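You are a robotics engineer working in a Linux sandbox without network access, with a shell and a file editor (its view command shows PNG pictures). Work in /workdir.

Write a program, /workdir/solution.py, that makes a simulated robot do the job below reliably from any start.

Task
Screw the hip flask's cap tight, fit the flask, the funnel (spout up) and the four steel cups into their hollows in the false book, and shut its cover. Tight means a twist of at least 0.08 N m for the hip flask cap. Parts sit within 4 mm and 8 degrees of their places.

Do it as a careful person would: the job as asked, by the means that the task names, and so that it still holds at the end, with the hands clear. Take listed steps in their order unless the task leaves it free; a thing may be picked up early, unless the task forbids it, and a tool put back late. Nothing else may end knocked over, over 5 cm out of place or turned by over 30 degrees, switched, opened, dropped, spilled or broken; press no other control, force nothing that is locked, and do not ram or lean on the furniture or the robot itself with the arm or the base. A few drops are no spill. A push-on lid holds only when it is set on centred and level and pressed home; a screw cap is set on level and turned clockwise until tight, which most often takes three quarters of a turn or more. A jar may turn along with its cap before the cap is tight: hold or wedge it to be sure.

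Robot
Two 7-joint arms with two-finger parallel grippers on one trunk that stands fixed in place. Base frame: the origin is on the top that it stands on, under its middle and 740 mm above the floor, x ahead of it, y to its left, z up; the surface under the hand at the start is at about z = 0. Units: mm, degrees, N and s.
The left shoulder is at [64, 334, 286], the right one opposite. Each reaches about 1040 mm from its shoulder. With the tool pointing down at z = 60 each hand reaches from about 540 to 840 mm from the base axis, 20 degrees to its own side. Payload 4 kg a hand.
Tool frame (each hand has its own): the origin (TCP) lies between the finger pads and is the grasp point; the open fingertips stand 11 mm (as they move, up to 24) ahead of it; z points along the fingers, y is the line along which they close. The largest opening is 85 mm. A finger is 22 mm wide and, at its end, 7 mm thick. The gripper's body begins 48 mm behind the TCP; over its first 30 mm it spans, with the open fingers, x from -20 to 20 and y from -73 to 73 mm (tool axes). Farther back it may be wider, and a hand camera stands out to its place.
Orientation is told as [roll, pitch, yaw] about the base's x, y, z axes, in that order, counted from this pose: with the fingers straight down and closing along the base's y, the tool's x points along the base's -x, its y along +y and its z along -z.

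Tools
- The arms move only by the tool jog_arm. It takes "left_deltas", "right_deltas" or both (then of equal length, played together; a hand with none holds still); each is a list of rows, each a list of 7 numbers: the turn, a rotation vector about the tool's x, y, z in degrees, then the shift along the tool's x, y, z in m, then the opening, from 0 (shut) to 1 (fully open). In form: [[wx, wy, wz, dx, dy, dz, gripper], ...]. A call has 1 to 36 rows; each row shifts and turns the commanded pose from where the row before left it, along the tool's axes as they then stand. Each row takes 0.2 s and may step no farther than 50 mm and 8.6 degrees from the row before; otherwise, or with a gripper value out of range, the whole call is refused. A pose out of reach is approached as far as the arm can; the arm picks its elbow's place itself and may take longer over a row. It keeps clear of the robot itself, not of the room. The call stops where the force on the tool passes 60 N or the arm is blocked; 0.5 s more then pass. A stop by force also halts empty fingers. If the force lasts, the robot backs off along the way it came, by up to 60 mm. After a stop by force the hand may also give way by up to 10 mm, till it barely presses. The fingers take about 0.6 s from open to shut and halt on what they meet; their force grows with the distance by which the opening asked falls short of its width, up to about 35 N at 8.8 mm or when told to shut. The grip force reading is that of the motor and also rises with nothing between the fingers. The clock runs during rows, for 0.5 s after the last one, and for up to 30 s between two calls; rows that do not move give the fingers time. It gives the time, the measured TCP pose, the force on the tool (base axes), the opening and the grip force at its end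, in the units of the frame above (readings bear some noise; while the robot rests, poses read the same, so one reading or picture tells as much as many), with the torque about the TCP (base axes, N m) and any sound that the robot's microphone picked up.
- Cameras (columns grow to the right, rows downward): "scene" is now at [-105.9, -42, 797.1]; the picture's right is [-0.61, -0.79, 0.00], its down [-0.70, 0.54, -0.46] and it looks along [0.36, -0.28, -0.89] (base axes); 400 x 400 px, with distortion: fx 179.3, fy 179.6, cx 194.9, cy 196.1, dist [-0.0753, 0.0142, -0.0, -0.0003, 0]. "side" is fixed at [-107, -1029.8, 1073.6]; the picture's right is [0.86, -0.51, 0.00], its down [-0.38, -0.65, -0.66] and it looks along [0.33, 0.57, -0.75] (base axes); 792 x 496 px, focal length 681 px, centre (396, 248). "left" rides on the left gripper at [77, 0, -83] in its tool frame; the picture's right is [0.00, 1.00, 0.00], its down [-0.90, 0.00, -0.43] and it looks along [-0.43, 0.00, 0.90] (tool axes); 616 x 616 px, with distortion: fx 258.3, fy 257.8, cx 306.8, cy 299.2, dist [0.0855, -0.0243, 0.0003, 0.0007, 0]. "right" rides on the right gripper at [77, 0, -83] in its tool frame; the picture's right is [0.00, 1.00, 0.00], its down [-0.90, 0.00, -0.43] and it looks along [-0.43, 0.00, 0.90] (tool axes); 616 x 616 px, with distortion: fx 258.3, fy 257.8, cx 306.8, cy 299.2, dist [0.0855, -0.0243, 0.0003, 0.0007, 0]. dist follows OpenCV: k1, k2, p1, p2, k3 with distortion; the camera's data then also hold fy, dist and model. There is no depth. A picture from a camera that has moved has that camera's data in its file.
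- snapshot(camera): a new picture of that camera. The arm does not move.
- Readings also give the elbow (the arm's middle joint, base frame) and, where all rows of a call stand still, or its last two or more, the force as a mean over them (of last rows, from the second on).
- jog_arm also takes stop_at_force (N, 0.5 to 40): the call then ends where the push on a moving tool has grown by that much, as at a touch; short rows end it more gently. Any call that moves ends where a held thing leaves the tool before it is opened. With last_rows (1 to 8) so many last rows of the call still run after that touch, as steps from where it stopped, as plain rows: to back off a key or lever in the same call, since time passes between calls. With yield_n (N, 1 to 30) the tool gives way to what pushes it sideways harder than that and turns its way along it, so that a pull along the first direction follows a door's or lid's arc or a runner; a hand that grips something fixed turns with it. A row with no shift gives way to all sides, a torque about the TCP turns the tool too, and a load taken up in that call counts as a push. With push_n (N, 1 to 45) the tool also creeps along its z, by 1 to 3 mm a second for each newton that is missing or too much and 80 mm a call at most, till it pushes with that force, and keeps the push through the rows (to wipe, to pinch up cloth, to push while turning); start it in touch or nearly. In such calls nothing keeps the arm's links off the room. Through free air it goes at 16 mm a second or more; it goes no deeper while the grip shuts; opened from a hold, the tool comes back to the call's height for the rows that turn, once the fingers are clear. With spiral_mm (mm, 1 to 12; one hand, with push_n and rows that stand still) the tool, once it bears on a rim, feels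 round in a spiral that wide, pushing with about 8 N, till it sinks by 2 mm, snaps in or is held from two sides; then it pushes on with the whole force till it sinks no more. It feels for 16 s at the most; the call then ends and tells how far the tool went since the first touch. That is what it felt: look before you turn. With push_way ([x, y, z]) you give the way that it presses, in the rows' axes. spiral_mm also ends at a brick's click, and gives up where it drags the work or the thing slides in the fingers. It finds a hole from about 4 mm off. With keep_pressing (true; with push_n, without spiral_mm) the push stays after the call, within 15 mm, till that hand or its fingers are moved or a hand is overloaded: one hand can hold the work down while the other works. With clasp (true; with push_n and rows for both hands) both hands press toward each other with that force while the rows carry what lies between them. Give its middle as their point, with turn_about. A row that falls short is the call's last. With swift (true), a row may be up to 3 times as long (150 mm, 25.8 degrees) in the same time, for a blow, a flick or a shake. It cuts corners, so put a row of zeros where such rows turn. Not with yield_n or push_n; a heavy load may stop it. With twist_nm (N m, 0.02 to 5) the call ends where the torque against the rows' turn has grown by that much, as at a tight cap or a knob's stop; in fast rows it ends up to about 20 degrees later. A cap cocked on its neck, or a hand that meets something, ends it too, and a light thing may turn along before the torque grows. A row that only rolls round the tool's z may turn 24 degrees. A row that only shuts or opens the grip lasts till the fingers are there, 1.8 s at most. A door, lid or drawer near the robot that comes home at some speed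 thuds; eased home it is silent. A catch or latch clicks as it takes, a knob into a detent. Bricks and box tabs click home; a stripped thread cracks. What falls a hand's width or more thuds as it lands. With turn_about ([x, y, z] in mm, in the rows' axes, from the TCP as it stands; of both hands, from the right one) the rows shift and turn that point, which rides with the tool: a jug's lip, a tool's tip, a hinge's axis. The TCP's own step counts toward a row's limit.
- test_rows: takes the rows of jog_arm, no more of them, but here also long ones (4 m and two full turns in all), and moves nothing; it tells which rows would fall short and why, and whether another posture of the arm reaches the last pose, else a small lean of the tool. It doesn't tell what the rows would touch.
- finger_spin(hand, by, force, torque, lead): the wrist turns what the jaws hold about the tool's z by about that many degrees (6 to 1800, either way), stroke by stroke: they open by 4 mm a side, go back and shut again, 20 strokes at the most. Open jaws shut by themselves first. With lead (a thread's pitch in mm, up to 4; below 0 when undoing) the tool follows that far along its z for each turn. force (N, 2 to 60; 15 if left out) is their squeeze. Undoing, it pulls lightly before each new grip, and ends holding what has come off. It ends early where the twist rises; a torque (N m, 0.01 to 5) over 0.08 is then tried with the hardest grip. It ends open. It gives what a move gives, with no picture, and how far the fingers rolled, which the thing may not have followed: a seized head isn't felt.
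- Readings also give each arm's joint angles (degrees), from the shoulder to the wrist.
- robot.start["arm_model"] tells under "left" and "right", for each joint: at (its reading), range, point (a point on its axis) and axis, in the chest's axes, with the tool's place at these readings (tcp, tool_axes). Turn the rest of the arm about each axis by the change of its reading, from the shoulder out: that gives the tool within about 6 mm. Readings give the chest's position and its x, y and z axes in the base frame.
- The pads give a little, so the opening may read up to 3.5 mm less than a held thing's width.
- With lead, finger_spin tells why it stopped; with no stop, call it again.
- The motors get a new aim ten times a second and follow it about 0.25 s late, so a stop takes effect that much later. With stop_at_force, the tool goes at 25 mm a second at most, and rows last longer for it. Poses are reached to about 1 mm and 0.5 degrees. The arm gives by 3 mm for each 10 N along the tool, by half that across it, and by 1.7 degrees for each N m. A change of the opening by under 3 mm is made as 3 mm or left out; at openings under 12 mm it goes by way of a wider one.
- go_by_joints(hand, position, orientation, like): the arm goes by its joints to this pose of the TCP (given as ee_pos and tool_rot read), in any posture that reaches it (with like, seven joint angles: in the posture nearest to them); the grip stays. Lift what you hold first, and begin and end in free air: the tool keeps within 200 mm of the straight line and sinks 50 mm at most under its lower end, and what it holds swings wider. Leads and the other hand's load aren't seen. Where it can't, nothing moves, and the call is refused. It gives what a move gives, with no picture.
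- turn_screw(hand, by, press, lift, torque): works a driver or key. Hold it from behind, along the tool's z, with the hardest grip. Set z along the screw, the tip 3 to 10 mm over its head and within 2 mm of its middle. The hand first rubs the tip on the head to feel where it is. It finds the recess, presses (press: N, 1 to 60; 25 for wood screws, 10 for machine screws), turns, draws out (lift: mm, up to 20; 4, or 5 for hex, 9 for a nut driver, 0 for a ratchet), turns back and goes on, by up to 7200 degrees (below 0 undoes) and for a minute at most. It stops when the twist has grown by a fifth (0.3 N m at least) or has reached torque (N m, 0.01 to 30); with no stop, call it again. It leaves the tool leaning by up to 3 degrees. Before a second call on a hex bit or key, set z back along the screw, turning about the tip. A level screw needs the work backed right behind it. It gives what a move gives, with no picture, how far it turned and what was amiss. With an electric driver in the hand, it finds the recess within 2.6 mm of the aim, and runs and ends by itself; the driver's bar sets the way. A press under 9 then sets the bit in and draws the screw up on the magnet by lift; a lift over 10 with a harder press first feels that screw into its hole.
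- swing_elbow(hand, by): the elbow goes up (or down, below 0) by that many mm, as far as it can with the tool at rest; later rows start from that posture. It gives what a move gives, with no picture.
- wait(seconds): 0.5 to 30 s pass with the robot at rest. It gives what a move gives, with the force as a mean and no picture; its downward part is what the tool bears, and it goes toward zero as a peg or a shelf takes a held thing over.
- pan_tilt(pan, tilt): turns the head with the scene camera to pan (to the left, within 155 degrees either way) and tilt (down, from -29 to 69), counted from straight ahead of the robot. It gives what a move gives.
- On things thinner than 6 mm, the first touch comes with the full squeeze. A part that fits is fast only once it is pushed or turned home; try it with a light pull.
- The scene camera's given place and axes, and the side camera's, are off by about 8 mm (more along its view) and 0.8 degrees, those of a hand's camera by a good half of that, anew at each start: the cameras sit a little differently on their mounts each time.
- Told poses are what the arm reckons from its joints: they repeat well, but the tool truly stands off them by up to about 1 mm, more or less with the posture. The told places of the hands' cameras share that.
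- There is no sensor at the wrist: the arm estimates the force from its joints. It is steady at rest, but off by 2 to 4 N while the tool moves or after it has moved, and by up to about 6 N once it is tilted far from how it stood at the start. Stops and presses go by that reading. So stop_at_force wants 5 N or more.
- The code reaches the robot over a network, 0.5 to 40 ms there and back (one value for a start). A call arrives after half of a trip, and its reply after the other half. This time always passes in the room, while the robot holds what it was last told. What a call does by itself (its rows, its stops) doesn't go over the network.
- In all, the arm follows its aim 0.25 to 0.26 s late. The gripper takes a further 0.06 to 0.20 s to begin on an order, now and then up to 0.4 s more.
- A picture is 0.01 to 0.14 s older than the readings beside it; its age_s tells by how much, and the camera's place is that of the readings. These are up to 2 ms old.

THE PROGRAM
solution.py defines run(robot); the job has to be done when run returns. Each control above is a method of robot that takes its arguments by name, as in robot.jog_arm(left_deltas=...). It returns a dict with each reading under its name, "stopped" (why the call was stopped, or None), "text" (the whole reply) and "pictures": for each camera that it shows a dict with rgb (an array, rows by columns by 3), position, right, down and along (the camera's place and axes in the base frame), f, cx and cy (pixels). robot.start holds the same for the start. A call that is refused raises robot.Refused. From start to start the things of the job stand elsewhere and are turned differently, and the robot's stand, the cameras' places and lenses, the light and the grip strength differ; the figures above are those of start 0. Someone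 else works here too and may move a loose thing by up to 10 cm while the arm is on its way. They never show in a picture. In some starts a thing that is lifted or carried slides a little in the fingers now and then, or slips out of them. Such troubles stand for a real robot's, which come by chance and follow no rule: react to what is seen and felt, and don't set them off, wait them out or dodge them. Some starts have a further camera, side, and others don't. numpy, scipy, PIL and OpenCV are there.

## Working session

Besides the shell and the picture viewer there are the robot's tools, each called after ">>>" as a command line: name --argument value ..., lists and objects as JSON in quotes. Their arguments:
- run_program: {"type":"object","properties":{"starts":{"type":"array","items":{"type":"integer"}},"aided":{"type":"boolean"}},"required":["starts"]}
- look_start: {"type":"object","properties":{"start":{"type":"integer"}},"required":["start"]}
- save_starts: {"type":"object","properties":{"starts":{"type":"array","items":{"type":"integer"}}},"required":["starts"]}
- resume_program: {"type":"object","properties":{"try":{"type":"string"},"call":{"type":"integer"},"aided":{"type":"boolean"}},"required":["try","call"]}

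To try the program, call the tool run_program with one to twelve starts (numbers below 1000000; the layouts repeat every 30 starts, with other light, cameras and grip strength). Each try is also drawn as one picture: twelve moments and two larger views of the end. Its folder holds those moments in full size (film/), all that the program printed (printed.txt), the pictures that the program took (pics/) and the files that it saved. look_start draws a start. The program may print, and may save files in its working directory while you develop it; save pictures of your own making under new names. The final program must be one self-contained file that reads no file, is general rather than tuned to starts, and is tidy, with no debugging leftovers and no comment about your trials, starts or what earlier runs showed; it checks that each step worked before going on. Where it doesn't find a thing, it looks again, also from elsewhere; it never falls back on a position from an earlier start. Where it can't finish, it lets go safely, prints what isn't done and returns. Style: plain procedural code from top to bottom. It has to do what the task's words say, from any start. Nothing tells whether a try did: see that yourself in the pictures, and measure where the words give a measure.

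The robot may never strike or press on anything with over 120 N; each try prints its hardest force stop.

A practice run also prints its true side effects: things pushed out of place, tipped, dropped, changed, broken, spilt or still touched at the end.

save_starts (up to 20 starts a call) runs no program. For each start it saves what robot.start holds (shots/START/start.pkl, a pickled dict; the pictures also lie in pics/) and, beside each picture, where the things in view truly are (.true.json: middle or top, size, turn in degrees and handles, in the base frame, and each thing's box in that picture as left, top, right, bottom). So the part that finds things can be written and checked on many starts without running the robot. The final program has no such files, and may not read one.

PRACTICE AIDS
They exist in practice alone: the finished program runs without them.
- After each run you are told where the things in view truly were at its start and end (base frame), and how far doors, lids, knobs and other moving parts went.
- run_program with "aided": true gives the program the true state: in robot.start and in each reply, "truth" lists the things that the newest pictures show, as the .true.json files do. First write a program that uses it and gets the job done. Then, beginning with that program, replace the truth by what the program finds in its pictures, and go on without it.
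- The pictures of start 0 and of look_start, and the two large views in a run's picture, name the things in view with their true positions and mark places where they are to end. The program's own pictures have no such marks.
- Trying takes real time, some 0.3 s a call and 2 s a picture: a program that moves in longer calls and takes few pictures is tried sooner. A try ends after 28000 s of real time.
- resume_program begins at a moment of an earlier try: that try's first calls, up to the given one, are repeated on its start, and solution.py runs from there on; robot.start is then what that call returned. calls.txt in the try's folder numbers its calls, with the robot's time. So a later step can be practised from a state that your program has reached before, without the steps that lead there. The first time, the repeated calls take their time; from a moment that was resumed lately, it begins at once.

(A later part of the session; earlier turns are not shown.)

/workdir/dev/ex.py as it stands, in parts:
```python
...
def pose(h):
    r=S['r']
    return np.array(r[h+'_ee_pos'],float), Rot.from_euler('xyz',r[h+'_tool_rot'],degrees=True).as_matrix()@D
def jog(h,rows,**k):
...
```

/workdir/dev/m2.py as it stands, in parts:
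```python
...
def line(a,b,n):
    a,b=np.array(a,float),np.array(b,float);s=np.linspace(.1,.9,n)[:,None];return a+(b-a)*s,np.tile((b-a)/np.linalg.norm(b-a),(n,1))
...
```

View /workdir/v/a.png

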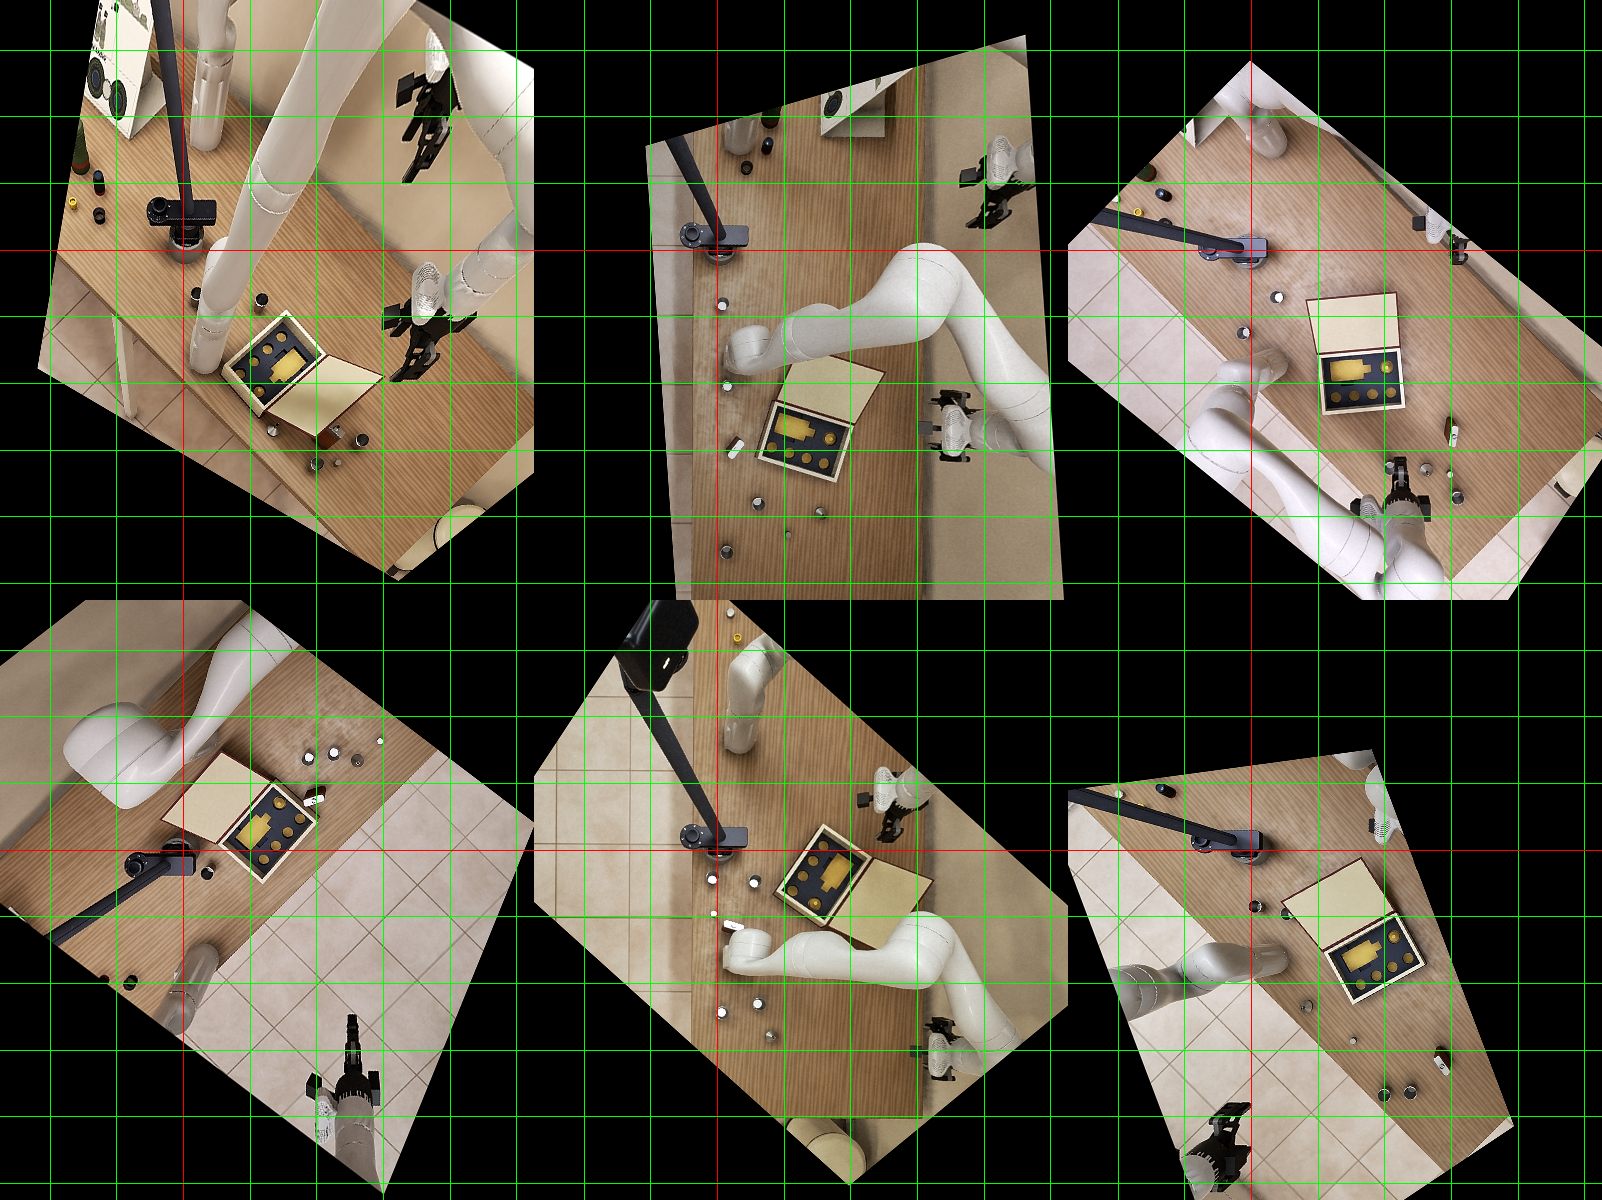

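View /workdir/v/b.png

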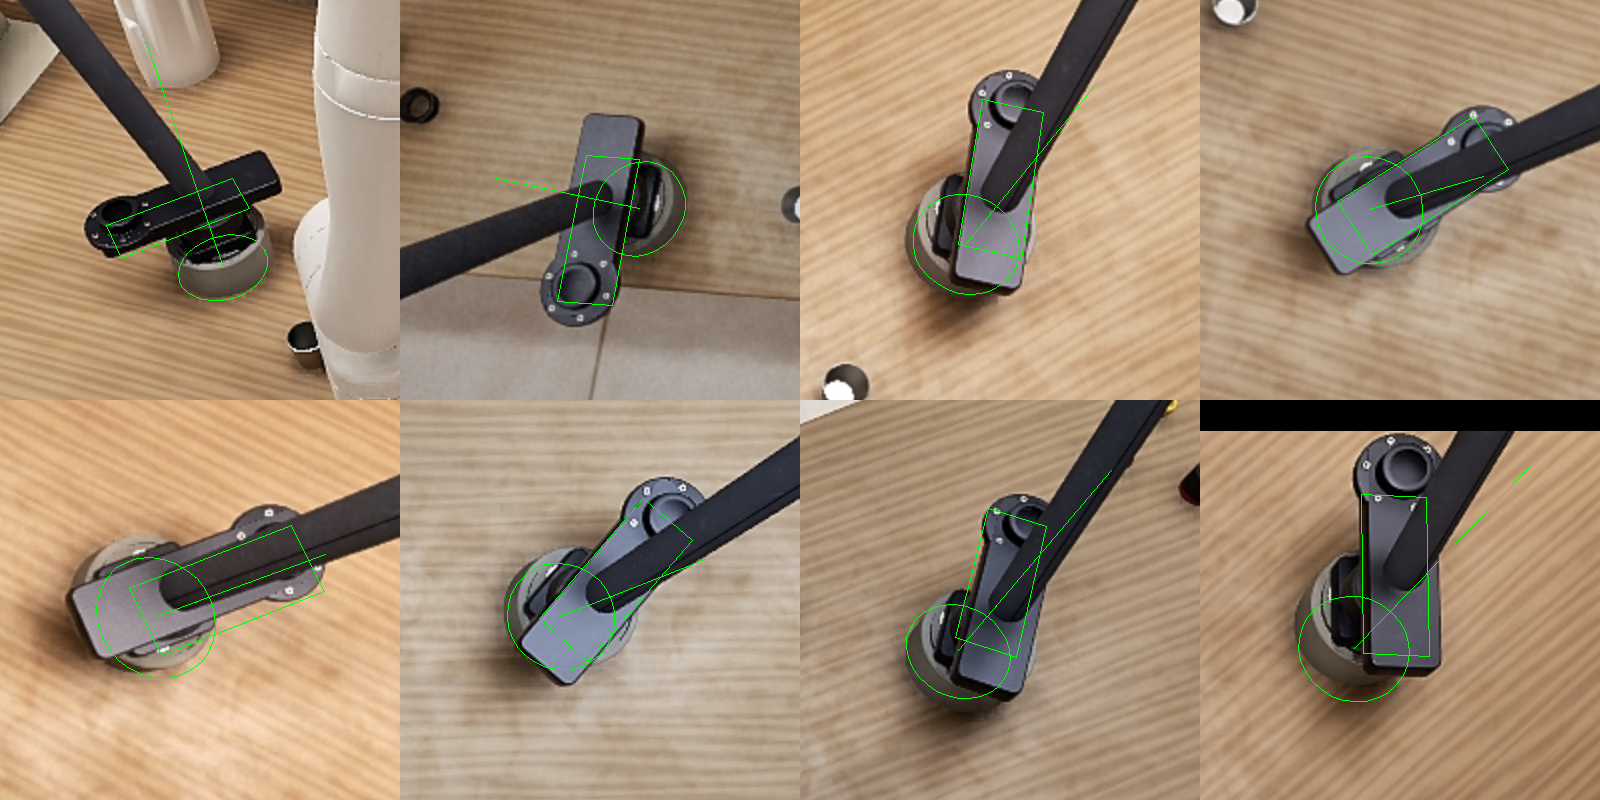

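```bash
cd /workdir; mkdir -p src
cat > src/00_head.py <<'E'
"""Screw the cap on a hip flask, pack flask, funnel and cups into a false book and shut it.

Lengths are in mm and angles in degrees. A pose is a 4 x 4 matrix; most functions also take stacks of them.
"""
from types import SimpleNamespace as Record

import cv2
import numpy as np
from scipy import ndimage
from scipy.spatial.transform import Rotation

OTHER = {"left": "right", "right": "left"}
UP = np.array([0.0, 0.0, 1.0])

# The arms, planned with the elbow straight up: base turn, shoulder, elbow, forearm roll, wrist bend, hand roll.
UPPER_ARM, FOREARM, HAND_LENGTH = 420.8, 314.3, 309.5
JOINT_SIGNS = {"left": np.array([-1, 1, 1, 1, 1, 1, 1]), "right": np.array([1, 1, -1, 1, -1, 1, -1])}
JOINT_LOW = np.array([-168, -60, 14, -160, -111, -163])
JOINT_HIGH = np.array([168, 120, 142, 160, 111, 163])
FULL_OPENING = 85.0
CAMERA_PLACE = np.array([77.0, 0.0, -83.0])

# The book, in its own frame: origin under its middle, x from the hinge to the fore edge.
WALL_TOP, INSERT_TOP, HOLLOW_FLOOR = 47.0, 18.0, 7.6
HINGE = np.array([-90.0, 0.0, 49.0])
COVER_WIDTH, COVER_OPEN = 180.0, 150.0
CUP_HOLLOWS = [(47.0, y) for y in (-81.0, -27.0, 27.0, 81.0)]
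FUNNEL_HOLLOW = (-29.0, 76.0)

# What is known of the robot and the room. It is filled in by run().
W = Record()


class Trouble(Exception):
    """A step did not work out."""


E
cat > src/10_geom.py <<'E'
# ---------------------------------------------------------------- poses

def unit(v):
    return v / np.maximum(np.linalg.norm(v, axis=-1, keepdims=True), 1e-9)


def length(v):
    return np.linalg.norm(v, axis=-1)


def wrap(angle):
    return (angle + 180) % 360 - 180


def frame(place, axes=np.eye(3)):
    place = np.asarray(place, float)
    pose = np.zeros(np.broadcast_shapes(place.shape[:-1], axes.shape[:-2]) + (4, 4))
    pose[..., :3, :3], pose[..., :3, 3], pose[..., 3, 3] = axes, place, 1
    return pose


def shift(x=0.0, y=0.0, z=0.0):
    return frame(np.stack(np.broadcast_arrays(x, y, z), -1))


def turn(axis, angle):
    i, j = {"x": (1, 2), "y": (2, 0), "z": (0, 1)}[axis]
    pose = shift(np.zeros(np.shape(angle)))
    c, s = np.cos(np.radians(angle)), np.sin(np.radians(angle))
    pose[..., i, i], pose[..., i, j], pose[..., j, i], pose[..., j, j] = c, -s, s, c
    return pose


def nudge(step):
    """The pose of a shift (first three numbers) and a rotation vector (last three)."""
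    step = np.asarray(step, float)
    return frame(step[..., :3], Rotation.from_rotvec(step[..., 3:], degrees=True).as_matrix())


def inverse(pose):
    axes = np.swapaxes(pose[..., :3, :3], -1, -2)
    return frame(-(axes @ pose[..., :3, 3:])[..., 0], axes)


def step_between(a, b):
    """The step for nudge() that leads from pose a to pose b, in the axes of a."""
    change = inverse(a) @ b
    return np.concatenate([change[..., :3, 3], Rotation.from_matrix(change[..., :3, :3]).as_rotvec(degrees=True)], -1)


def apply(pose, points):
    points = np.asarray(points, float)
    moved = np.atleast_2d(points) @ np.swapaxes(pose[..., :3, :3], -1, -2) + pose[..., None, :3, 3]
    return moved[..., 0, :] if points.ndim == 1 else moved


def pointing(place, z, y):
    """A pose with the given z axis and its y axis as near to y as can be."""
    z = unit(np.asarray(z, float))
    x = unit(np.cross(y, z))
    return frame(place, np.stack(np.broadcast_arrays(x, np.cross(z, x), z), -1))


def angle_between(a, b):
    return np.degrees(np.arccos(np.clip(np.sum(unit(a) * unit(b), -1), -1, 1)))


def combinations(*choices):
    return [grid.ravel() for grid in np.meshgrid(*choices, indexing="ij")]


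def hand_down(yaw=0.0, tilt=0.0):
    """The tool pointing down, its camera on the side away from the heading yaw, leant about the closing line."""
    return turn("z", yaw) @ turn("y", 180 + np.asarray(tilt))


# ---------------------------------------------------------------- the arms

def tool_pose(hand):
    axes = Rotation.from_euler("xyz", W.reading[hand + "_tool_rot"], degrees=True).as_matrix()
    return frame(W.reading[hand + "_ee_pos"], axes) @ hand_down()


def elbow_frame(hand, joints):
    return frame(W.shoulder[hand]) @ turn("z", joints[..., 0]) @ turn("y", joints[..., 1]) @ shift(z=UPPER_ARM)


def forward(hand, joints):
    wrist = elbow_frame(hand, joints) @ turn("y", joints[..., 2]) @ shift(z=FOREARM) @ turn("z", joints[..., 3])
    return wrist @ turn("y", joints[..., 4]) @ turn("z", joints[..., 5] + 180) @ shift(z=HAND_LENGTH)


def solve(hand, pose, roll=None):
    """The joints for a pose. Of the two wrist postures, the one with the forearm's roll nearer to roll is taken."""
    wrist = pose[..., :3, 3] - HAND_LENGTH * pose[..., :3, 2] - W.shoulder[hand]
    bend = np.arccos(np.clip((length(wrist) ** 2 - UPPER_ARM ** 2 - FOREARM ** 2) / (2 * UPPER_ARM * FOREARM), -1, 1))
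    lean = np.arctan2(length(wrist[..., :2]), wrist[..., 2])
    lean = lean - np.arctan2(FOREARM * np.sin(bend), UPPER_ARM + FOREARM * np.cos(bend))
    arm = np.degrees(np.stack([np.arctan2(wrist[..., 1], wrist[..., 0]), lean, bend], -1))
    rest = turn("y", -arm[..., 1] - arm[..., 2]) @ turn("z", -arm[..., 0]) @ pose @ turn("z", 180)
    plain = np.degrees(np.stack([np.arctan2(rest[..., 1, 2], rest[..., 0, 2]), np.arccos(np.clip(rest[..., 2, 2], -1, 1)),
                                 np.arctan2(rest[..., 2, 1], -rest[..., 2, 0])], -1))
    flip = np.abs(plain[..., 0]) > 115 if roll is None else np.abs(wrap(plain[..., 0] - roll)) > 90
    return np.concatenate([arm, np.where(flip[..., None], wrap(plain * [1, -1, 1] + [180, 0, 180]), plain)], -1)


def in_range(joints):
    return np.all((joints >= JOINT_LOW) & (joints <= JOINT_HIGH), -1)


def joints_now(hand):
    return solve(hand, W.aim[hand], (JOINT_SIGNS[hand] * W.reading[hand + "_joint angles"])[4])


def strain(joints):
    """A cost for postures near a joint's end or with the wrist nearly straight."""
    room = np.minimum(joints - JOINT_LOW, JOINT_HIGH - joints)
    return np.sum(np.clip(1 - room / 12, 0, 1), -1) + np.clip(1 - np.abs(joints[..., 4]) / 25, 0, 1) * 2


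def effort(a, b):
    """About how many seconds the way between two postures takes."""
    return np.max(np.abs(a - b) / [30, 25, 30, 40, 40, 45], -1)


def fingertip(opening):
    """How far the fingertips stand ahead of the TCP."""
    return np.sqrt(57.5 ** 2 - (opening / 2 - 5.7) ** 2) - 33.0


def hand_spheres(opening):
    """The gripper, its camera and the wrist as rows of x, y, z, radius in the tool frame."""
    half, tip = opening / 2, fingertip(opening)
    knuckle = np.array([45 + 0.4 * half, -60 - 0.62 * half])
    side = [(x, half + 3.6, tip - z, 3.7) for x in (-8, 0, 8) for z in (3.2, 10, 18, 26, 34)]
    side += [(x, half + y, tip - z, r) for x in (-7, 7) for y, z, r in ((7.5, 26, 5), (10, 37, 7), (18, 45, 7), (25.5, 51, 7))]
    side += [(x, half + 7.5, tip - 44.5, 7) for x in (-13, 13)]
    side += [(x, half / 2 + 10, tip / 2 - 61, 9) for x in (-11, 11)]
    side += [(0, *(knuckle + share * ([half + 25.5, tip - 51] - knuckle)), 12) for share in (0, 0.35, 0.7)]
    side += [(x, 20, -82, 20) for x in (-14, 14)] + [(52, 24, -178, 26)]
    middle = [(0, 0, -112, 43), (0, 0, -150, 42), (0, 0, -190, 45), (0, 0, -230, 46), (0, 0, -270, 50),
              (0, 0, -HAND_LENGTH, 58), (82, 0, -95, 21), (55, 0, -105, 16)]
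    return np.vstack([side, np.multiply(side, [1, -1, 1, 1]), middle])


# ---------------------------------------------------------------- obstacles

def solid(pose, half, corner=0.0, name=""):
    """A box about the pose's origin whose edges along z are rounded; a cylinder is a box that is all corner."""
    return Record(inverse=inverse(pose), half=np.array(half, float), corner=corner, name=name)


def block(pose, x, y, z, corner=0.0, name=""):
    spans = np.array([x, y, z], float)
    return solid(pose @ frame(spans.mean(1)), np.ptp(spans, axis=1) / 2, corner, name)


def rod(a, b, radius, name=""):
    a, b = np.asarray(a, float), np.asarray(b, float)
    return solid(pointing((a + b) / 2, b - a, [0.31, 0.87, 0.38]), (radius, radius, length(b - a) / 2), radius, name)


def distance_to(body, points):
    over = np.abs(points @ body.inverse[:3, :3].T + body.inverse[:3, 3]) - body.half
    x, y, z = over[..., 0] + body.corner, over[..., 1] + body.corner, over[..., 2]
    flat = np.hypot(np.maximum(x, 0), np.maximum(y, 0)) + np.minimum(np.maximum(x, y), 0) - body.corner
    return np.hypot(np.maximum(flat, 0), np.maximum(z, 0)) + np.minimum(np.maximum(flat, z), 0)


def hidden(eye, points, bodies, margin=0.0):
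    """Which points have the bounding box of one of the bodies between them and the eye."""
    result = np.zeros(np.broadcast_shapes(np.shape(eye), np.shape(points))[:-1], bool)
    for body in bodies:
        start = apply(body.inverse, eye)
        way = apply(body.inverse, points) - start + 1e-9
        reach = (body.half + margin) / np.abs(way)
        enter, leave = np.max(-start / way - reach, -1), np.min(-start / way + reach, -1)
        result |= (enter < leave) & (enter < 1) & (leave > 0)
    return result


def cover_frame(angle):
    """The frame of the cover: origin on the hinge, x toward the free edge, z out of the outer face."""
    return W.book @ frame(HINGE) @ turn("y", -np.asarray(angle))


def book_solids(cover=True):
    if W.book is None:
        return []
    walls = [((-90, -77), (-119, 119)), ((77, 87), (-119, 119)), ((-85, 87), (-119, -110)), ((-85, 87), (110, 119))]
    bodies = [block(W.book, x, y, (0, WALL_TOP), name="book") for x, y in walls]
    bodies.append(block(W.book, (-90, 90), (-122, 122), (0, 5), name="book"))
    if cover:
        bodies.append(block(cover_frame(W.cover), (0, COVER_WIDTH), (-122, 122), (-3, 3), name="cover"))
    return bodies


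def stand_solids():
    """The parts of the robot that never move."""
    bodies = [rod((0, 0, 0), (0, 0, 90), 48, "trunk"), block(np.eye(4), (-110, 78), (-30, 30), (80, 125), 12, "trunk"),
              rod((0, 0, 110), (-170, 0, 760), 24, "trunk"), solid(frame(W.head), (110, 110, 90), 110, "head")]
    for shoulder in W.shoulder.values():
        bodies += [rod(shoulder * [1, 1, 0], shoulder, 48, "foot"), rod(shoulder - 100 * UP, shoulder + 55 * UP, 70, "foot")]
    return bodies


def arm_solids(hand):
    """An arm as it now stands."""
    pose, elbow = tool_pose(hand), np.array(W.reading[hand + "_elbow"])
    wrist, half = apply(pose, (0, 0, -HAND_LENGTH)), W.reading[hand + "_width"] / 2
    return [rod(W.shoulder[hand], elbow, 62, "arm"), rod(elbow, wrist, 58, "arm"),
            solid(frame(elbow), (70, 70, 60), 70, "arm"), solid(frame(wrist), (62, 62, 58), 62, "arm"),
            block(pose, (-46, 46), (-46, 46), (-HAND_LENGTH, -63), 46, "arm"),
            block(pose, (30, 78), (-50, 50), (-205, -150), 20, "arm"), block(pose, (30, 100), (-16, 16), (-120, -75), 0, "arm"),
            block(pose, (-20, 20), (-58 - 0.36 * half, 58 + 0.36 * half), (-100, -15), 0, "arm"),
            block(pose, (-11, 11), (-half - 12, half + 12), (-20, fingertip(2 * half)), 0, "arm")]


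def obstacles(hand, without=(), cover=True, other_arm=True):
    """All that the hand has to keep clear of, but for the things named."""
    bodies = book_solids(cover) + stand_solids() + W.walls + W.clutter
    if W.book is not None:
        bodies.append(block(W.book, (-77, 77), (-110, 110), (0, INSERT_TOP), name="insert"))
    if other_arm:
        bodies += arm_solids(OTHER[hand])
    for thing in W.things:
        if thing is not W.held[hand] and not any(thing is other for other in without):
            bodies += thing_solids(thing)
    return bodies


def gaps(centres, radii, bodies):
    """For each set of spheres, the least distance to the bodies, less the berth that each sort of body is given."""
    least = np.full(centres.shape[:-2], 60.0)
    middle = (centres.min(-2) + centres.max(-2)) / 2
    extent = np.max(length(centres - middle[..., None, :]) + radii, -1)
    for body in bodies:
        berth = {"wall": 15, "arm": 12, "trunk": 8, "foot": 8, "clutter": 8}.get(body.name, 0)
        near = distance_to(body, middle) - extent - berth < least
        if near.any():
            least[near] = np.minimum(least[near], np.min(distance_to(body, centres[near]) - radii, -1) - berth)
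    return least


def clearance(hand, joints, opening, bodies, load=None):
    """How far the arm, in each of the postures, stays from the bodies. Touching the table counts as a clash too."""
    pose, elbow = forward(hand, joints), elbow_frame(hand, joints)[:, None, :3, 3]
    spheres = hand_spheres(opening) if load is None else np.vstack([hand_spheres(opening), load])
    centres = apply(pose, spheres[:, :3])
    over_table = np.min(centres[..., 2] - spheres[:, 3] * np.where(spheres[:, 3] > 6, 1.15, 1), -1)
    least = np.minimum(gaps(centres, spheres[:, 3], bodies), np.where(over_table < 1.2, over_table - 1.2, 60))
    shares = np.linspace(0, 0.8, 5)[:, None]
    links = np.concatenate([elbow + shares * (apply(pose, [(0, 0, -HAND_LENGTH)]) - elbow),
                            elbow + shares[1:4] * (W.shoulder[hand] - elbow)], 1)
    return np.minimum(least, gaps(links, 70.0, [body for body in bodies if body.name != "foot"]))


E
cat > src/20_motion.py <<'E'
# ---------------------------------------------------------------- moving

def rows_along(start, poses, opening, stride):
    """Rows for jog_arm that lead in straight lines from start through the poses."""
    rows = []
    for pose in poses:
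        step = step_between(start, pose)
        count = int(np.ceil(max(length(step[:3]) / stride, length(step[3:]) / 8.4, 1e-6)))
        stations = nudge(np.linspace(0, 1, count + 1)[:, None] * step)
        for part in step_between(stations[:-1], stations[1:]):
            rows.append([*part[3:].tolist(), *(part[:3] / 1000).tolist(), float(opening / FULL_OPENING)])
        start = pose
    return rows


def take_reading(hand, reply):
    """Keep a reply's readings. Gives why the call fell short, if it did."""
    W.reading = reply
    why = reply["stopped"] or next((key + ": " + str(reply[key]) for key in reply if "out of reach" in key), None)
    if why:
        W.aim[hand] = tool_pose(hand)
    return why


def jog(hand, poses, stride=45.0, rest=0, **options):
    """Move through the poses and stand still for some rows. Gives why the move fell short, if it did."""
    poses = list(poses) + [poses[-1]] * rest
    rows = rows_along(W.aim[hand], poses, W.opening[hand], stride)
    W.aim[hand] = poses[-1]
    for first in range(0, len(rows), 36):
        why = take_reading(hand, W.robot.jog_arm(**{hand + "_deltas": rows[first:first + 36]}, **options))
        if why:
            return why
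    return None


def move(hand, poses, stride=45.0, rest=0, **options):
    why = jog(hand, poses, stride, rest, **options)
    if why:
        raise Trouble(f"the {hand} hand did not get there: {why}")


def correct(hand):
    """Have the next move make up for how far the joints have stuck short of their aim."""
    W.aim[hand] = W.aim[hand] @ nudge(step_between(W.aim[hand], tool_pose(hand)) * [0.8, 0.8, 0.8, 0.5, 0.5, 0.5])


def set_opening(hand, opening, steps=1):
    """Open or shut the fingers, slowly if in several steps. Gives the width that they then have."""
    width = min(W.reading[hand + "_width"], FULL_OPENING)
    widths = list(np.linspace(max(width, 0), opening, steps + 1)[1:]) + [opening]
    W.opening[hand] = opening
    take_reading(hand, W.robot.jog_arm(**{hand + "_deltas": [[0.0] * 6 + [float(w / FULL_OPENING)] for w in widths]}))
    return W.reading[hand + "_width"]


def robot_accepts(hand, poses):
    """Whether the robot itself reckons that it gets through the poses."""
    poses = np.array(poses)[np.unique(np.linspace(len(poses) - 1, 0, 34).round().astype(int))]
    steps = step_between(np.concatenate([W.aim[hand][None], poses[:-1]]), poses)
    rows = [[*step[3:].tolist(), *(step[:3] / 1000).tolist(), float(W.opening[hand] / FULL_OPENING)] for step in steps]
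    try:
        return "fall short" not in W.robot.test_rows(**{hand + "_deltas": rows})["text"]
    except W.robot.Refused:
        return False


def joint_line(hand, a, b):
    """Postures on the straight way from a to b, one for each row of a move."""
    fine = np.linspace(a, b, 9)
    poses = forward(hand, fine)
    steps = step_between(poses[:-1], poses[1:])
    count = max(8 * length(steps[:, :3]).max() / 42, 8 * length(steps[:, 3:]).max() / 8, effort(a, b) * 4, 1)
    return np.linspace(a, b, int(np.ceil(count)) + 1)[1:]


def raised(hand, joints, height, drawn_in):
    """A posture like the given one with the hand up at a height, and drawn toward the shoulder if need be."""
    pose = forward(hand, joints)
    pose[2, 3] = max(pose[2, 3], height)
    wrist = apply(pose, (0, 0, -HAND_LENGTH)) - W.shoulder[hand]
    far = np.sqrt(max(715.0 ** 2 - wrist[2] ** 2, 1))
    out = length(wrist[:2])
    pose[:2, 3] += unit(wrist[:2]) * (min(out, far, 330 if drawn_in else out) - out)
    joints = joints + wrap(solve(hand, pose, joints[3]) - joints)
    return np.clip(joints, JOINT_LOW, JOINT_HIGH)


def find_way(hand, start, goal):
    """Postures that lead from start to goal clear of everything, over as low a path as will do."""
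    bodies, opening = obstacles(hand), W.reading[hand + "_width"]
    load = None if W.held[hand] is None else load_spheres(W.held[hand])
    at_ends = clearance(hand, np.array([start, goal]), opening, bodies, load)
    ends = forward(hand, np.array([start, goal]))[:, :3, 3]
    best, best_margin = None, -8.0
    for height, drawn_in in [(0, 0), (130, 0), (180, 0), (240, 0), (320, 0), (240, 1), (320, 1), (420, 0), (450, 1)]:
        stops = [start, raised(hand, start, height, drawn_in), raised(hand, goal, height, drawn_in), goal]
        way = np.vstack([joint_line(hand, a, b) for a, b in zip(stops, stops[1:]) if effort(a, b) > 1e-3] or [goal])
        before = np.vstack([start, way[:-1]])
        tested = np.vstack([before + share * (way - before) for share in (0.33, 0.67, 1)])
        from_ends = length(forward(hand, tested)[:, None, :3, 3] - ends)
        wanted = np.minimum(22, np.min(at_ends - 2 + 0.12 * from_ends, 1))
        room = clearance(hand, tested, opening, bodies, load)
        margin = np.min(np.where(room < np.minimum(wanted, 3), -99, room - wanted))
        if margin > best_margin:
            best, best_margin = way, margin
        if margin >= 0:
            break
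    return best


def go_by_joints(hand, joints):
    pose = forward(hand, joints)
    angles = Rotation.from_matrix((pose @ inverse(hand_down()))[:3, :3]).as_euler("xyz", degrees=True)
    try:
        reply = W.robot.go_by_joints(hand=hand, position=pose[:3, 3].tolist(), orientation=angles.tolist(),
                                     like=(JOINT_SIGNS[hand] * np.insert(joints, 2, 0)).tolist())
    except W.robot.Refused as refusal:
        raise Trouble(f"the {hand} arm cannot take that posture: {refusal}")
    W.aim[hand] = pose
    why = take_reading(hand, reply)
    if why:
        raise Trouble(f"the {hand} arm did not get into its posture: {why}")


def tidy_elbow(hand, slack=45.0):
    """Bring the elbow back up to where the plans expect it."""
    if length(elbow_frame(hand, joints_now(hand))[:3, 3] - W.reading[hand + "_elbow"]) > slack:
        W.reading = W.robot.swing_elbow(hand=hand, by=300)


def travel(hand, goal):
    """Go through free air to a posture."""
    way = find_way(hand, joints_now(hand), goal)
    if way is None:
        raise Trouble(f"there is no clear way for the {hand} hand")
    for part in np.array_split(way, int(np.ceil(len(way) / 24))):
        if robot_accepts(hand, forward(hand, part)):
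            move(hand, forward(hand, part), 49.0, rest=1)
            tidy_elbow(hand)
        else:
            go_by_joints(hand, part[-1])
    if np.abs(joints_now(hand) - goal).max() > 90:
        go_by_joints(hand, goal)


E
cat > dev/build.sh <<'E'
cd /workdir; cat src/*.py > full.py; python3 -c "import ast;ast.parse(open('/workdir/full.py').read())"
E
cat > dev/ex2.py <<'E'
import sys,pickle,time; sys.path.insert(0,'/workdir')
import full
from full import *
np.set_printoptions(precision=1,suppress=True,linewidth=170)
def init(robot):
    r=robot.start;W.robot=robot;W.reading=r
    W.shoulder={'left':np.array([60,330,285.8]),'right':np.array([60,-330,285.8])};W.head=np.array([-150,-20,800.])
    W.aim={h:tool_pose(h) for h in OTHER};W.opening={h:85. for h in OTHER};W.held={h:None for h in OTHER}
    W.things=[];W.walls=[];W.clutter=[];W.cover=150.
    b=truth('false book')[0];W.book=shift(*b['centre'][:2])@turn('z',b['yaw']);W.pics=[]
def truth(n,d=None): return [t for t in (d or W.reading)['truth'] if t['name']==n]
def snap(h,tag=''):
    s=W.robot.snapshot(camera=h);d=dict(s['pictures'][h]);d.update(tag=tag,truth=s.get('truth'),cam=h,reading={k:v for k,v in W.reading.items() if k not in('pictures','truth')});W.pics.append(d);return d
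def save(): pickle.dump(W.pics,open('pics.pkl','wb'))
def extra(r): return {k:v for k,v in r.items() if v and not k.startswith(('left_','right_','chest','head','text','truth','pictures','time','stopped in')) and 'allow a turn' not in k}
def show(h,tag='',*a):
    r=W.reading;print(tag,r['time'],r[h+'_ee_pos'],'F',r[h+'_wrist_force'],'Tz',r[h+'_wrist_torque'][2],'w',r[h+'_width'],extra(r) or '',*a)
def goto(h,T):
    q=solve(h,T);assert in_range(q),q
    travel(h,q);print('travel',W.reading['time'],'plan',q,'is',JOINT_SIGNS[h]*W.reading[h+'_joint angles'],'err',step_between(T,tool_pose(h)))
E
sh dev/build.sh
cat > solution.py <<'E'
import sys; sys.path.insert(0,'/workdir/dev')
from ex2 import *
def run(robot):
    init(robot); h='right'
    def cov():
        d=snap('side');return [t['now'] for t in truth('book cover',d)],[(t['centre'],t['yaw']) for t in truth('false book',d)]
    goto('left',shift(250,120,420)@hand_down(0))
    def fork(a,t,w,flip,deep=14):
        # under finger's pad touches the cover's edge
        edge=apply(cover_frame(a),(180,0,0))
        ax=cover_frame(t); s=1 if a>=t else -1
        T=pointing(edge-ax[:3,2]*s*(w/2-2),-ax[:3,0],flip*ax[:3,2])
        return T@shift(z=deep-fingertip(w))
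    flip=min((1,-1),key=lambda f:abs(solve(h,fork(90,90,50,f))[5]))
    T=fork(150,120,50,flip)@shift(y=5*flip)
    set_opening(h,50); goto(h,T@shift(z=-60)); move(h,[T]); show(h,'in',cov())
    a0=150
    for a1 in [110,100,96,93,91]:
        P=[fork(a,90+(a-90)/2,50,flip) for a in np.linspace(a0,a1,int((a0-a1)/4)+2)]
        move(h,P,8,rest=1); show(h,a1,cov())
        move(h,[P[-1]@shift(y=12*flip)],4,rest=12); show(h,'back',cov()); a0=a1+4
    move(h,[fork(90,90,50,flip)],4); move(h,[fork(90,90,50,flip)@shift(y=-10*flip)],4,rest=8);show(h,'over',cov())
    P=[fork(a,max(90+(a-90)/2,55),50,flip) for a in np.arange(72,9,-4)]
    move(h,P,10,rest=1);show(h,'low',cov(),W.reading['right_joint angles'])
    move(h,[fork(a,55,50,flip,d) for a,d in[(8,10),(5,6),(3.5,5)]],4,rest=1);show(h,'low',cov());snap(h)
    out=frame(W.book[:3,0]*2)
    for i in range(4): move(h,[out@W.aim[h]],1,rest=1);show(h,'out',cov())
    move(h,[W.aim[h]@shift(z=-80)]);set_opening(h,0)
    T=min((W.book@shift(75,0,90)@hand_down(a) for a in(90,-90)),key=lambda T:effort(solve(h,T),joints_now(h)))
    W.cover=0;goto(h,T);print(jog(h,[T@shift(z=25)],2,stop_at_force=12));show(h,'press',cov())
    move(h,[T@shift(z=-80)]);snap(h)
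    save()
E
```

```text
(no output)
```

>>> run_program --starts '[9]' --aided true

```text
start 9: the program crashed; ended at 7 s after 7 calls; force stops 0; side effects: none; picture: runs/007_start9/film.png
truly, at the start (base frame, mm): false book middle [387.0, -287.0, 24.0], turned -77.0 degrees; hip flask middle [272.0, -589.0, 53.0], turned 12.0 degrees; small steel funnel middle [363.0, -573.0, 19.0], turned -133.0 degrees; steel cup middle [285.0, -454.0, 18.0], turned -139.0 degrees; steel cup middle [483.0, -529.0, 18.0], turned 156.0 degrees; steel cup middle [158.0, -81.0, 18.0], turned 53.0 degrees; steel cup middle [31.0, -206.0, 18.0], turned 104.0 degrees; hip flask cap middle [373.0, -664.0, 8.0], turned -16.0 degrees; book cover middle [349.0, -123.0, 94.0], turned to 150.0 degrees (shut 0.0, open 150.0)
truly, at the end (base frame, mm): false book middle [387.0, -287.0, 24.0], turned -77.0 degrees; hip flask middle [272.0, -589.0, 53.0], turned 12.0 degrees; small steel funnel middle [363.0, -573.0, 19.0], turned -133.0 degrees; steel cup middle [285.0, -454.0, 18.0], turned -139.0 degrees; steel cup middle [483.0, -529.0, 18.0], turned 156.0 degrees; steel cup middle [158.0, -81.0, 18.0], turned 53.0 degrees; steel cup middle [31.0, -206.0, 18.0], turned 104.0 degrees; hip flask cap middle [373.0, -664.0, 8.0], turned -16.0 degrees; book cover middle [349.0, -123.0, 94.0], turned to 150.0 degrees (shut 0.0, open 150.0)
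truly, parts that move: book cover turns from 0 (shut) to 150 (open) degrees: 150 at the start, 150 to 150 on the way, 150 at the end
travel 2.6 plan [-47.9  -4.1  89.7   0.   94.4 132.1] is [-46.1  -4.1  -1.3  89.7  -0.1  94.4 132.5] err [-0.1  0.   0.  -0.   0.  -0.1]
Traceback (most recent call last):
  File "/workdir/full.py", line 410, in go_by_joints
    reply = W.robot.go_by_joints(hand=hand, position=pose[:3, 3].tolist(), orientation=angles.tolist(),
Refused: it found no way there; nothing moved

During handling of the above exception, another exception occurred:

Traceback (most recent call last):
  File "solution.py", line 16, in run
    set_opening(h,50); goto(h,T@shift(z=-60)); move(h,[T]); show(h,'in',cov())
                       ~~~~^^^^^^^^^^^^^^^^^^
  File "/workdir/dev/ex2.py", line 20, in goto
    travel(h,q);print('travel',W.reading['time'],'plan',q,'is',JOINT_SIGNS[h]*W.reading[h+'_joint angles'],'err',step_between(T,tool_pose(h)))
    ~~~~~~^^^^^
  File "/workdir/full.py", line 436, in travel
    go_by_joints(hand, part[-1])
    ~~~~~~~~~~~~^^^^^^^^^^^^^^^^
  File "/workdir/full.py", line 413, in go_by_joints
    raise Trouble(f"the {hand} arm cannot take that posture: {refusal}")
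full.Trouble: the right arm cannot take that posture: it found no way there; nothing moved
```

```bash
cd /workdir; head -12 runs/007*/printed.txt | cut -c1-170
```

```text
travel 2.6 plan [-47.9  -4.1  89.7   0.   94.4 132.1] is [-46.1  -4.1  -1.3  89.7  -0.1  94.4 132.5] err [-0.1  0.   0.  -0.   0.  -0.1]
Traceback (most recent call last):
  File "/workdir/full.py", line 410, in go_by_joints
    reply = W.robot.go_by_joints(hand=hand, position=pose[:3, 3].tolist(), orientation=angles.tolist(),
Refused: it found no way there; nothing moved
```

```bash
cd /workdir; cat >> dev/ex2.py <<'E'
class Spy:
    def __init__(s,r): s.r=r;s.start=r.start;s.Refused=r.Refused
    def __getattr__(s,n):
        def f(**k):
            o=getattr(s.r,n)(**k)
            if n=='test_rows' and 'fall short' in o['text']: print('   TEST',len(list(k.values())[0]),o['text'][-170:])
            return o
        return f
def probe(h,T,tag,n=34):
    st=step_between(W.aim[h],T);P=W.aim[h]@nudge(np.linspace(0,1,n+1)[:,None]*st);S=step_between(P[:-1],P[1:])
    t=W.robot.r.test_rows(**{h+'_deltas':[[*s[3:].tolist(),*(s[:3]/1000).tolist(),W.opening[h]/85] for s in S]})['text']
    import re;m=re.search(r'\(row (\d+)',t)
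    if not m: print(tag,t);return
    i=int(m.group(1));q=solve(h,P[i-1:i+1]);B=obstacles(h)
    print(tag,P[i,:3,3],{nm:clearance(h,q,W.opening[h],[b for b in B if b.name==nm]) for nm in('arm','trunk','foot')},t[m.end():][:90])
E
python3 - <<'E'
s=open('/workdir/solution.py').read()
s=s.replace("init(robot)","init(Spy(robot))").replace("    goto('left',shift(250,120,420)@hand_down(0))\n","""    goto('left',shift(250,120,420)@hand_down(0))
    set_opening(h,50)
    goto(h,shift(300,-300,300)@hand_down(180))
    for z in (150,300,450): probe(h,shift(250,100,z)@hand_down(180),'to left')
    goto(h,shift(200,-100,250)@hand_down(180))
    for x,y in[(0,-75),(60,-75),(110,-50),(130,0),(100,0)]: probe(h,shift(x,y,25)@hand_down(180),'trunk')
    goto(h,shift(130,-450,200)@hand_down(120,-35))
    for z in (30,100): probe(h,shift(80,-365,z)@hand_down(120,-35),'foot')
    goto(h,shift(300,-400,300)@hand_down(180))
    goto('left',shift(-130,530,420)@hand_down(-47))
""")
open('/workdir/solution.py','w').write(s)
E
```

```text
(no output)
```

>>> run_program --starts '[9]' --aided true

```text
start 9: the program crashed; ended at 20 s after 23 calls; force stops 0; side effects: none; picture: runs/008_start9/film.png
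truly, at the start (base frame, mm): false book middle [387.0, -287.0, 24.0], turned -77.0 degrees; hip flask middle [272.0, -589.0, 53.0], turned 12.0 degrees; small steel funnel middle [363.0, -573.0, 19.0], turned -133.0 degrees; steel cup middle [285.0, -454.0, 18.0], turned -139.0 degrees; steel cup middle [483.0, -529.0, 18.0], turned 156.0 degrees; steel cup middle [158.0, -81.0, 18.0], turned 53.0 degrees; steel cup middle [31.0, -206.0, 18.0], turned 104.0 degrees; hip flask cap middle [373.0, -664.0, 8.0], turned -16.0 degrees; book cover middle [349.0, -123.0, 94.0], turned to 150.0 degrees (shut 0.0, open 150.0)
truly, at the end (base frame, mm): false book middle [387.0, -287.0, 24.0], turned -77.0 degrees; hip flask middle [272.0, -589.0, 53.0], turned 12.0 degrees; small steel funnel middle [363.0, -573.0, 19.0], turned -133.0 degrees; steel cup middle [285.0, -454.0, 18.0], turned -139.0 degrees; steel cup middle [483.0, -529.0, 18.0], turned 156.0 degrees; steel cup middle [158.0, -81.0, 18.0], turned 53.0 degrees; steel cup middle [31.0, -206.0, 18.0], turned 104.0 degrees; hip flask cap middle [373.0, -664.0, 8.0], turned -16.0 degrees; book cover middle [349.0, -123.0, 94.0], turned to 150.0 degrees (shut 0.0, open 150.0)
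truly, parts that move: book cover turns from 0 (shut) to 150 (open) degrees: 150 at the start, 150 to 150 on the way, 150 at the end
: array([60., 60.]), 'foot': array([60., 60.])} : the arm would meet the other arm; short by 7.0 mm and 0.0 degrees; no clear posture reac
to left [258.8  29.4 423.5] {'arm': array([-34.2, -41.3]), 'trunk': array([60., 60.]), 'foot': array([60., 60.])} : the arm would meet the other arm; short by 7.0 mm and 0.0 degrees; no clear posture reac
travel 11.3 plan [ 58.7  -1.2 119.1   0.   62.1  58.7] is [ 12.7  -0.4  45.  118.2   0.3  62.   57.5] err [-1.9  0.7  0.2 -0.   0.  -0. ]
trunk [ 29.4 -78.7  58.1] {'arm': array([60., 60.]), 'trunk': array([-22.4, -24.7]), 'foot': array([60., 60.])} : the arm would meet the robot's body; short by 9.0 mm and 0.0 degrees; no clear posture r
trunk every row is in reach
trunk every row is in reach
trunk every row is in reach
trunk every row is in reach
travel 15.2 plan [-59.9  15.3 123.9   0.1  75.8   0.1] is [-58.1  15.3  -2.9 124.    0.3  75.8  -1.3] err [ 0.   1.4 -0.   0.2 -0.1  0. ]
foot [  96.2 -392.5   85. ] {'arm': array([60., 60.]), 'trunk': array([60., 60.]), 'foot': array([5.2, 2.6])} : the arm would meet the robot's body; short by 6.0 mm and 0.0 degrees; no clear posture r
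foot [  96.2 -392.5  132.4] {'arm': array([60., 60.]), 'trunk': array([60., 60.]), 'foot': array([5.2, 2.6])} : the arm would meet the robot's body; short by 4.0 mm and 0.0 degrees; no clear posture r
travel 17.8 plan [-16.3  -6.8 114.2  -0.   72.6 -16.3] is [-35.5  -6.7  16.5 113.7   2.   72.9 -20.1] err [-0.5 -0.2 -0.9 -0.  -0.1 -0.4]
Traceback (most recent call last):
  File "solution.py", line 16, in run
    goto('left',shift(-130,530,420)@hand_down(-47))
    ~~~~^^^^^^^^^^^^^^^^^^^^^^^^^^^^^^^^^^^^^^^^^^^
  File "/workdir/dev/ex2.py", line 20, in goto
    travel(h,q);print('travel',W.reading['time'],'plan',q,'is',JOINT_SIGNS[h]*W.reading[h+'_joint angles'],'err',step_between(T,tool_pose(h)))
    ~~~~~~^^^^^
  File "/workdir/full.py", line 433, in travel
    move(hand, forward(hand, part), 49.0, rest=1)
    ~~~~^^^^^^^^^^^^^^^^^^^^^^^^^^^^^^^^^^^^^^^^^
  File "/workdir/full.py", line 334, in move
    raise Trouble(f"the {hand} hand did not get there: {why}")
full.Trouble: the left hand did not get there: stopped in row 11 (left hand): the arm was blocked (hand on something outside); the commanded pose is now the measured one
```

```bash
cd /workdir; head -c -1400 runs/008*/printed.txt | cut -c1-230
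```

```text
travel 2.6 plan [-47.9  -4.1  89.7   0.   94.4 132.1] is [-46.1  -4.1  -1.3  89.7  -0.1  94.4 132.5] err [-0.1  0.   0.  -0.   0.  -0.1]
travel 9.2 plan [  7.1  -8.  115.2   0.   72.8   7.1] is [ -9.5  -7.7  13.8 114.7   2.   73.1   3.4] err [-0.4  0.3  0.  -0.  -0.2 -0.1]
to left [261.8   5.9 185.3] {'arm': array([-17.6, -29.4]), 'trunk': array([60., 60.]), 'foot': array([60., 60.])} : the arm would meet the other arm; short by 6.0 mm and 0.0 degrees; no clear posture reac
to left [260.3  17.6 300. ] {'arm': array([-16.4, -28.2]), 'trunk': array([60., 60.]), 'foot': array([60., 60.])} : the arm would meet the other arm; short by 7.0 mm and 0.0 degrees; no clear posture reac
to left [258.8  29.4 423.5] {'arm': array([-34.2, -41.3]), 'trunk': array([60., 60.]), 'foot': array([60., 60.])} : the arm would meet the other arm; short by 7.0 mm and 0.0 degrees; no clear posture reac
travel 11.3 plan [ 58.7  -1.2 119.1   0.   62.1  58.7] is [ 12.7  -0.4  45.  118.2   0.3  62.   57.5] err [-1.9  0.7  0.2 -0.   0.  -0. ]
trunk [ 29.4 -78.7  58.1] {'arm': array([60., 60.]), 'trunk': array([-22.4, -24.7]), 'foot': array([60., 60.])} : the arm would meet the robot's body; short by 9.0 mm and 0.0 degrees; no clear posture r
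trunk every row is in reach
trunk every row is in reach
trunk every row is in reach
trunk every row is in reach
travel 15.2 plan [-59.9  15.3 123.9   0.1  75.8   0.1] is [-58.1  15.3  -2.9 124.    0.3  75.8  -1.3] err [ 0.   1.4 -0.   0.2 -0.1  0. ]
foot [  96.2 -392.5   85. ] {'arm': array([60., 60.]), 'trunk': array([60., 60.]), 'foot': array([5.2, 2.6])} : the arm would meet the robot's body; short by 6.0 mm 
```

```bash
cd /workdir; python3 - <<'E'
s=open('/workdir/solution.py').read()
a=s.index("    set_opening(h,50)\n    goto(h,shift(300,-300");b=s.index("    def fork")
s=s[:a]+s[b:]
s=s.replace("shift(250,120,420)@hand_down(0)","shift(-230,240,400)@hand_down(-120)")
s=s.replace("def run(robot):","def run(robot):\n    try: main(robot)\n    except Trouble as e: print('TROUBLE',e)\ndef main(robot):")
open('/workdir/solution.py','w').write(s)
E
sed -i 's/"foot": 8/"foot": 12/' src/10_geom.py; sh dev/build.sh
```

```text
(no output)
```

>>> run_program --starts '[9]' --aided true

```text
start 9: the program ran to its end; ended at 0 s after 0 calls; force stops 0; side effects: none; picture: runs/009_start9/film.png
truly, at the start (base frame, mm): false book middle [387.0, -287.0, 24.0], turned -77.0 degrees; hip flask middle [272.0, -589.0, 53.0], turned 12.0 degrees; small steel funnel middle [363.0, -573.0, 19.0], turned -133.0 degrees; steel cup middle [285.0, -454.0, 18.0], turned -139.0 degrees; steel cup middle [483.0, -529.0, 18.0], turned 156.0 degrees; steel cup middle [158.0, -81.0, 18.0], turned 53.0 degrees; steel cup middle [31.0, -206.0, 18.0], turned 104.0 degrees; hip flask cap middle [373.0, -664.0, 8.0], turned -16.0 degrees; book cover middle [349.0, -123.0, 94.0], turned to 150.0 degrees (shut 0.0, open 150.0)
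truly, at the end (base frame, mm): false book middle [387.0, -287.0, 24.0], turned -77.0 degrees; hip flask middle [272.0, -589.0, 53.0], turned 12.0 degrees; small steel funnel middle [363.0, -573.0, 19.0], turned -133.0 degrees; steel cup middle [285.0, -454.0, 18.0], turned -139.0 degrees; steel cup middle [483.0, -529.0, 18.0], turned 156.0 degrees; steel cup middle [158.0, -81.0, 18.0], turned 53.0 degrees; steel cup middle [31.0, -206.0, 18.0], turned 104.0 degrees; hip flask cap middle [373.0, -664.0, 8.0], turned -16.0 degrees; book cover middle [349.0, -123.0, 94.0], turned to 150.0 degrees (shut 0.0, open 150.0)
truly, parts that move: book cover turns from 0 (shut) to 150 (open) degrees: 150 at the start, 150 to 150 on the way, 150 at the end
TROUBLE there is no clear way for the left hand
```

```bash
cd /workdir; head -c -1900 runs/009*/printed.txt | cut -c1-230
```

```text
(no output)
```

```bash
cd /workdir; sed -i 's/shift(-230,240,400)@hand_down(-120)/shift(170,190,330)@hand_down(100)/' solution.py
```

```text
(no output)
```

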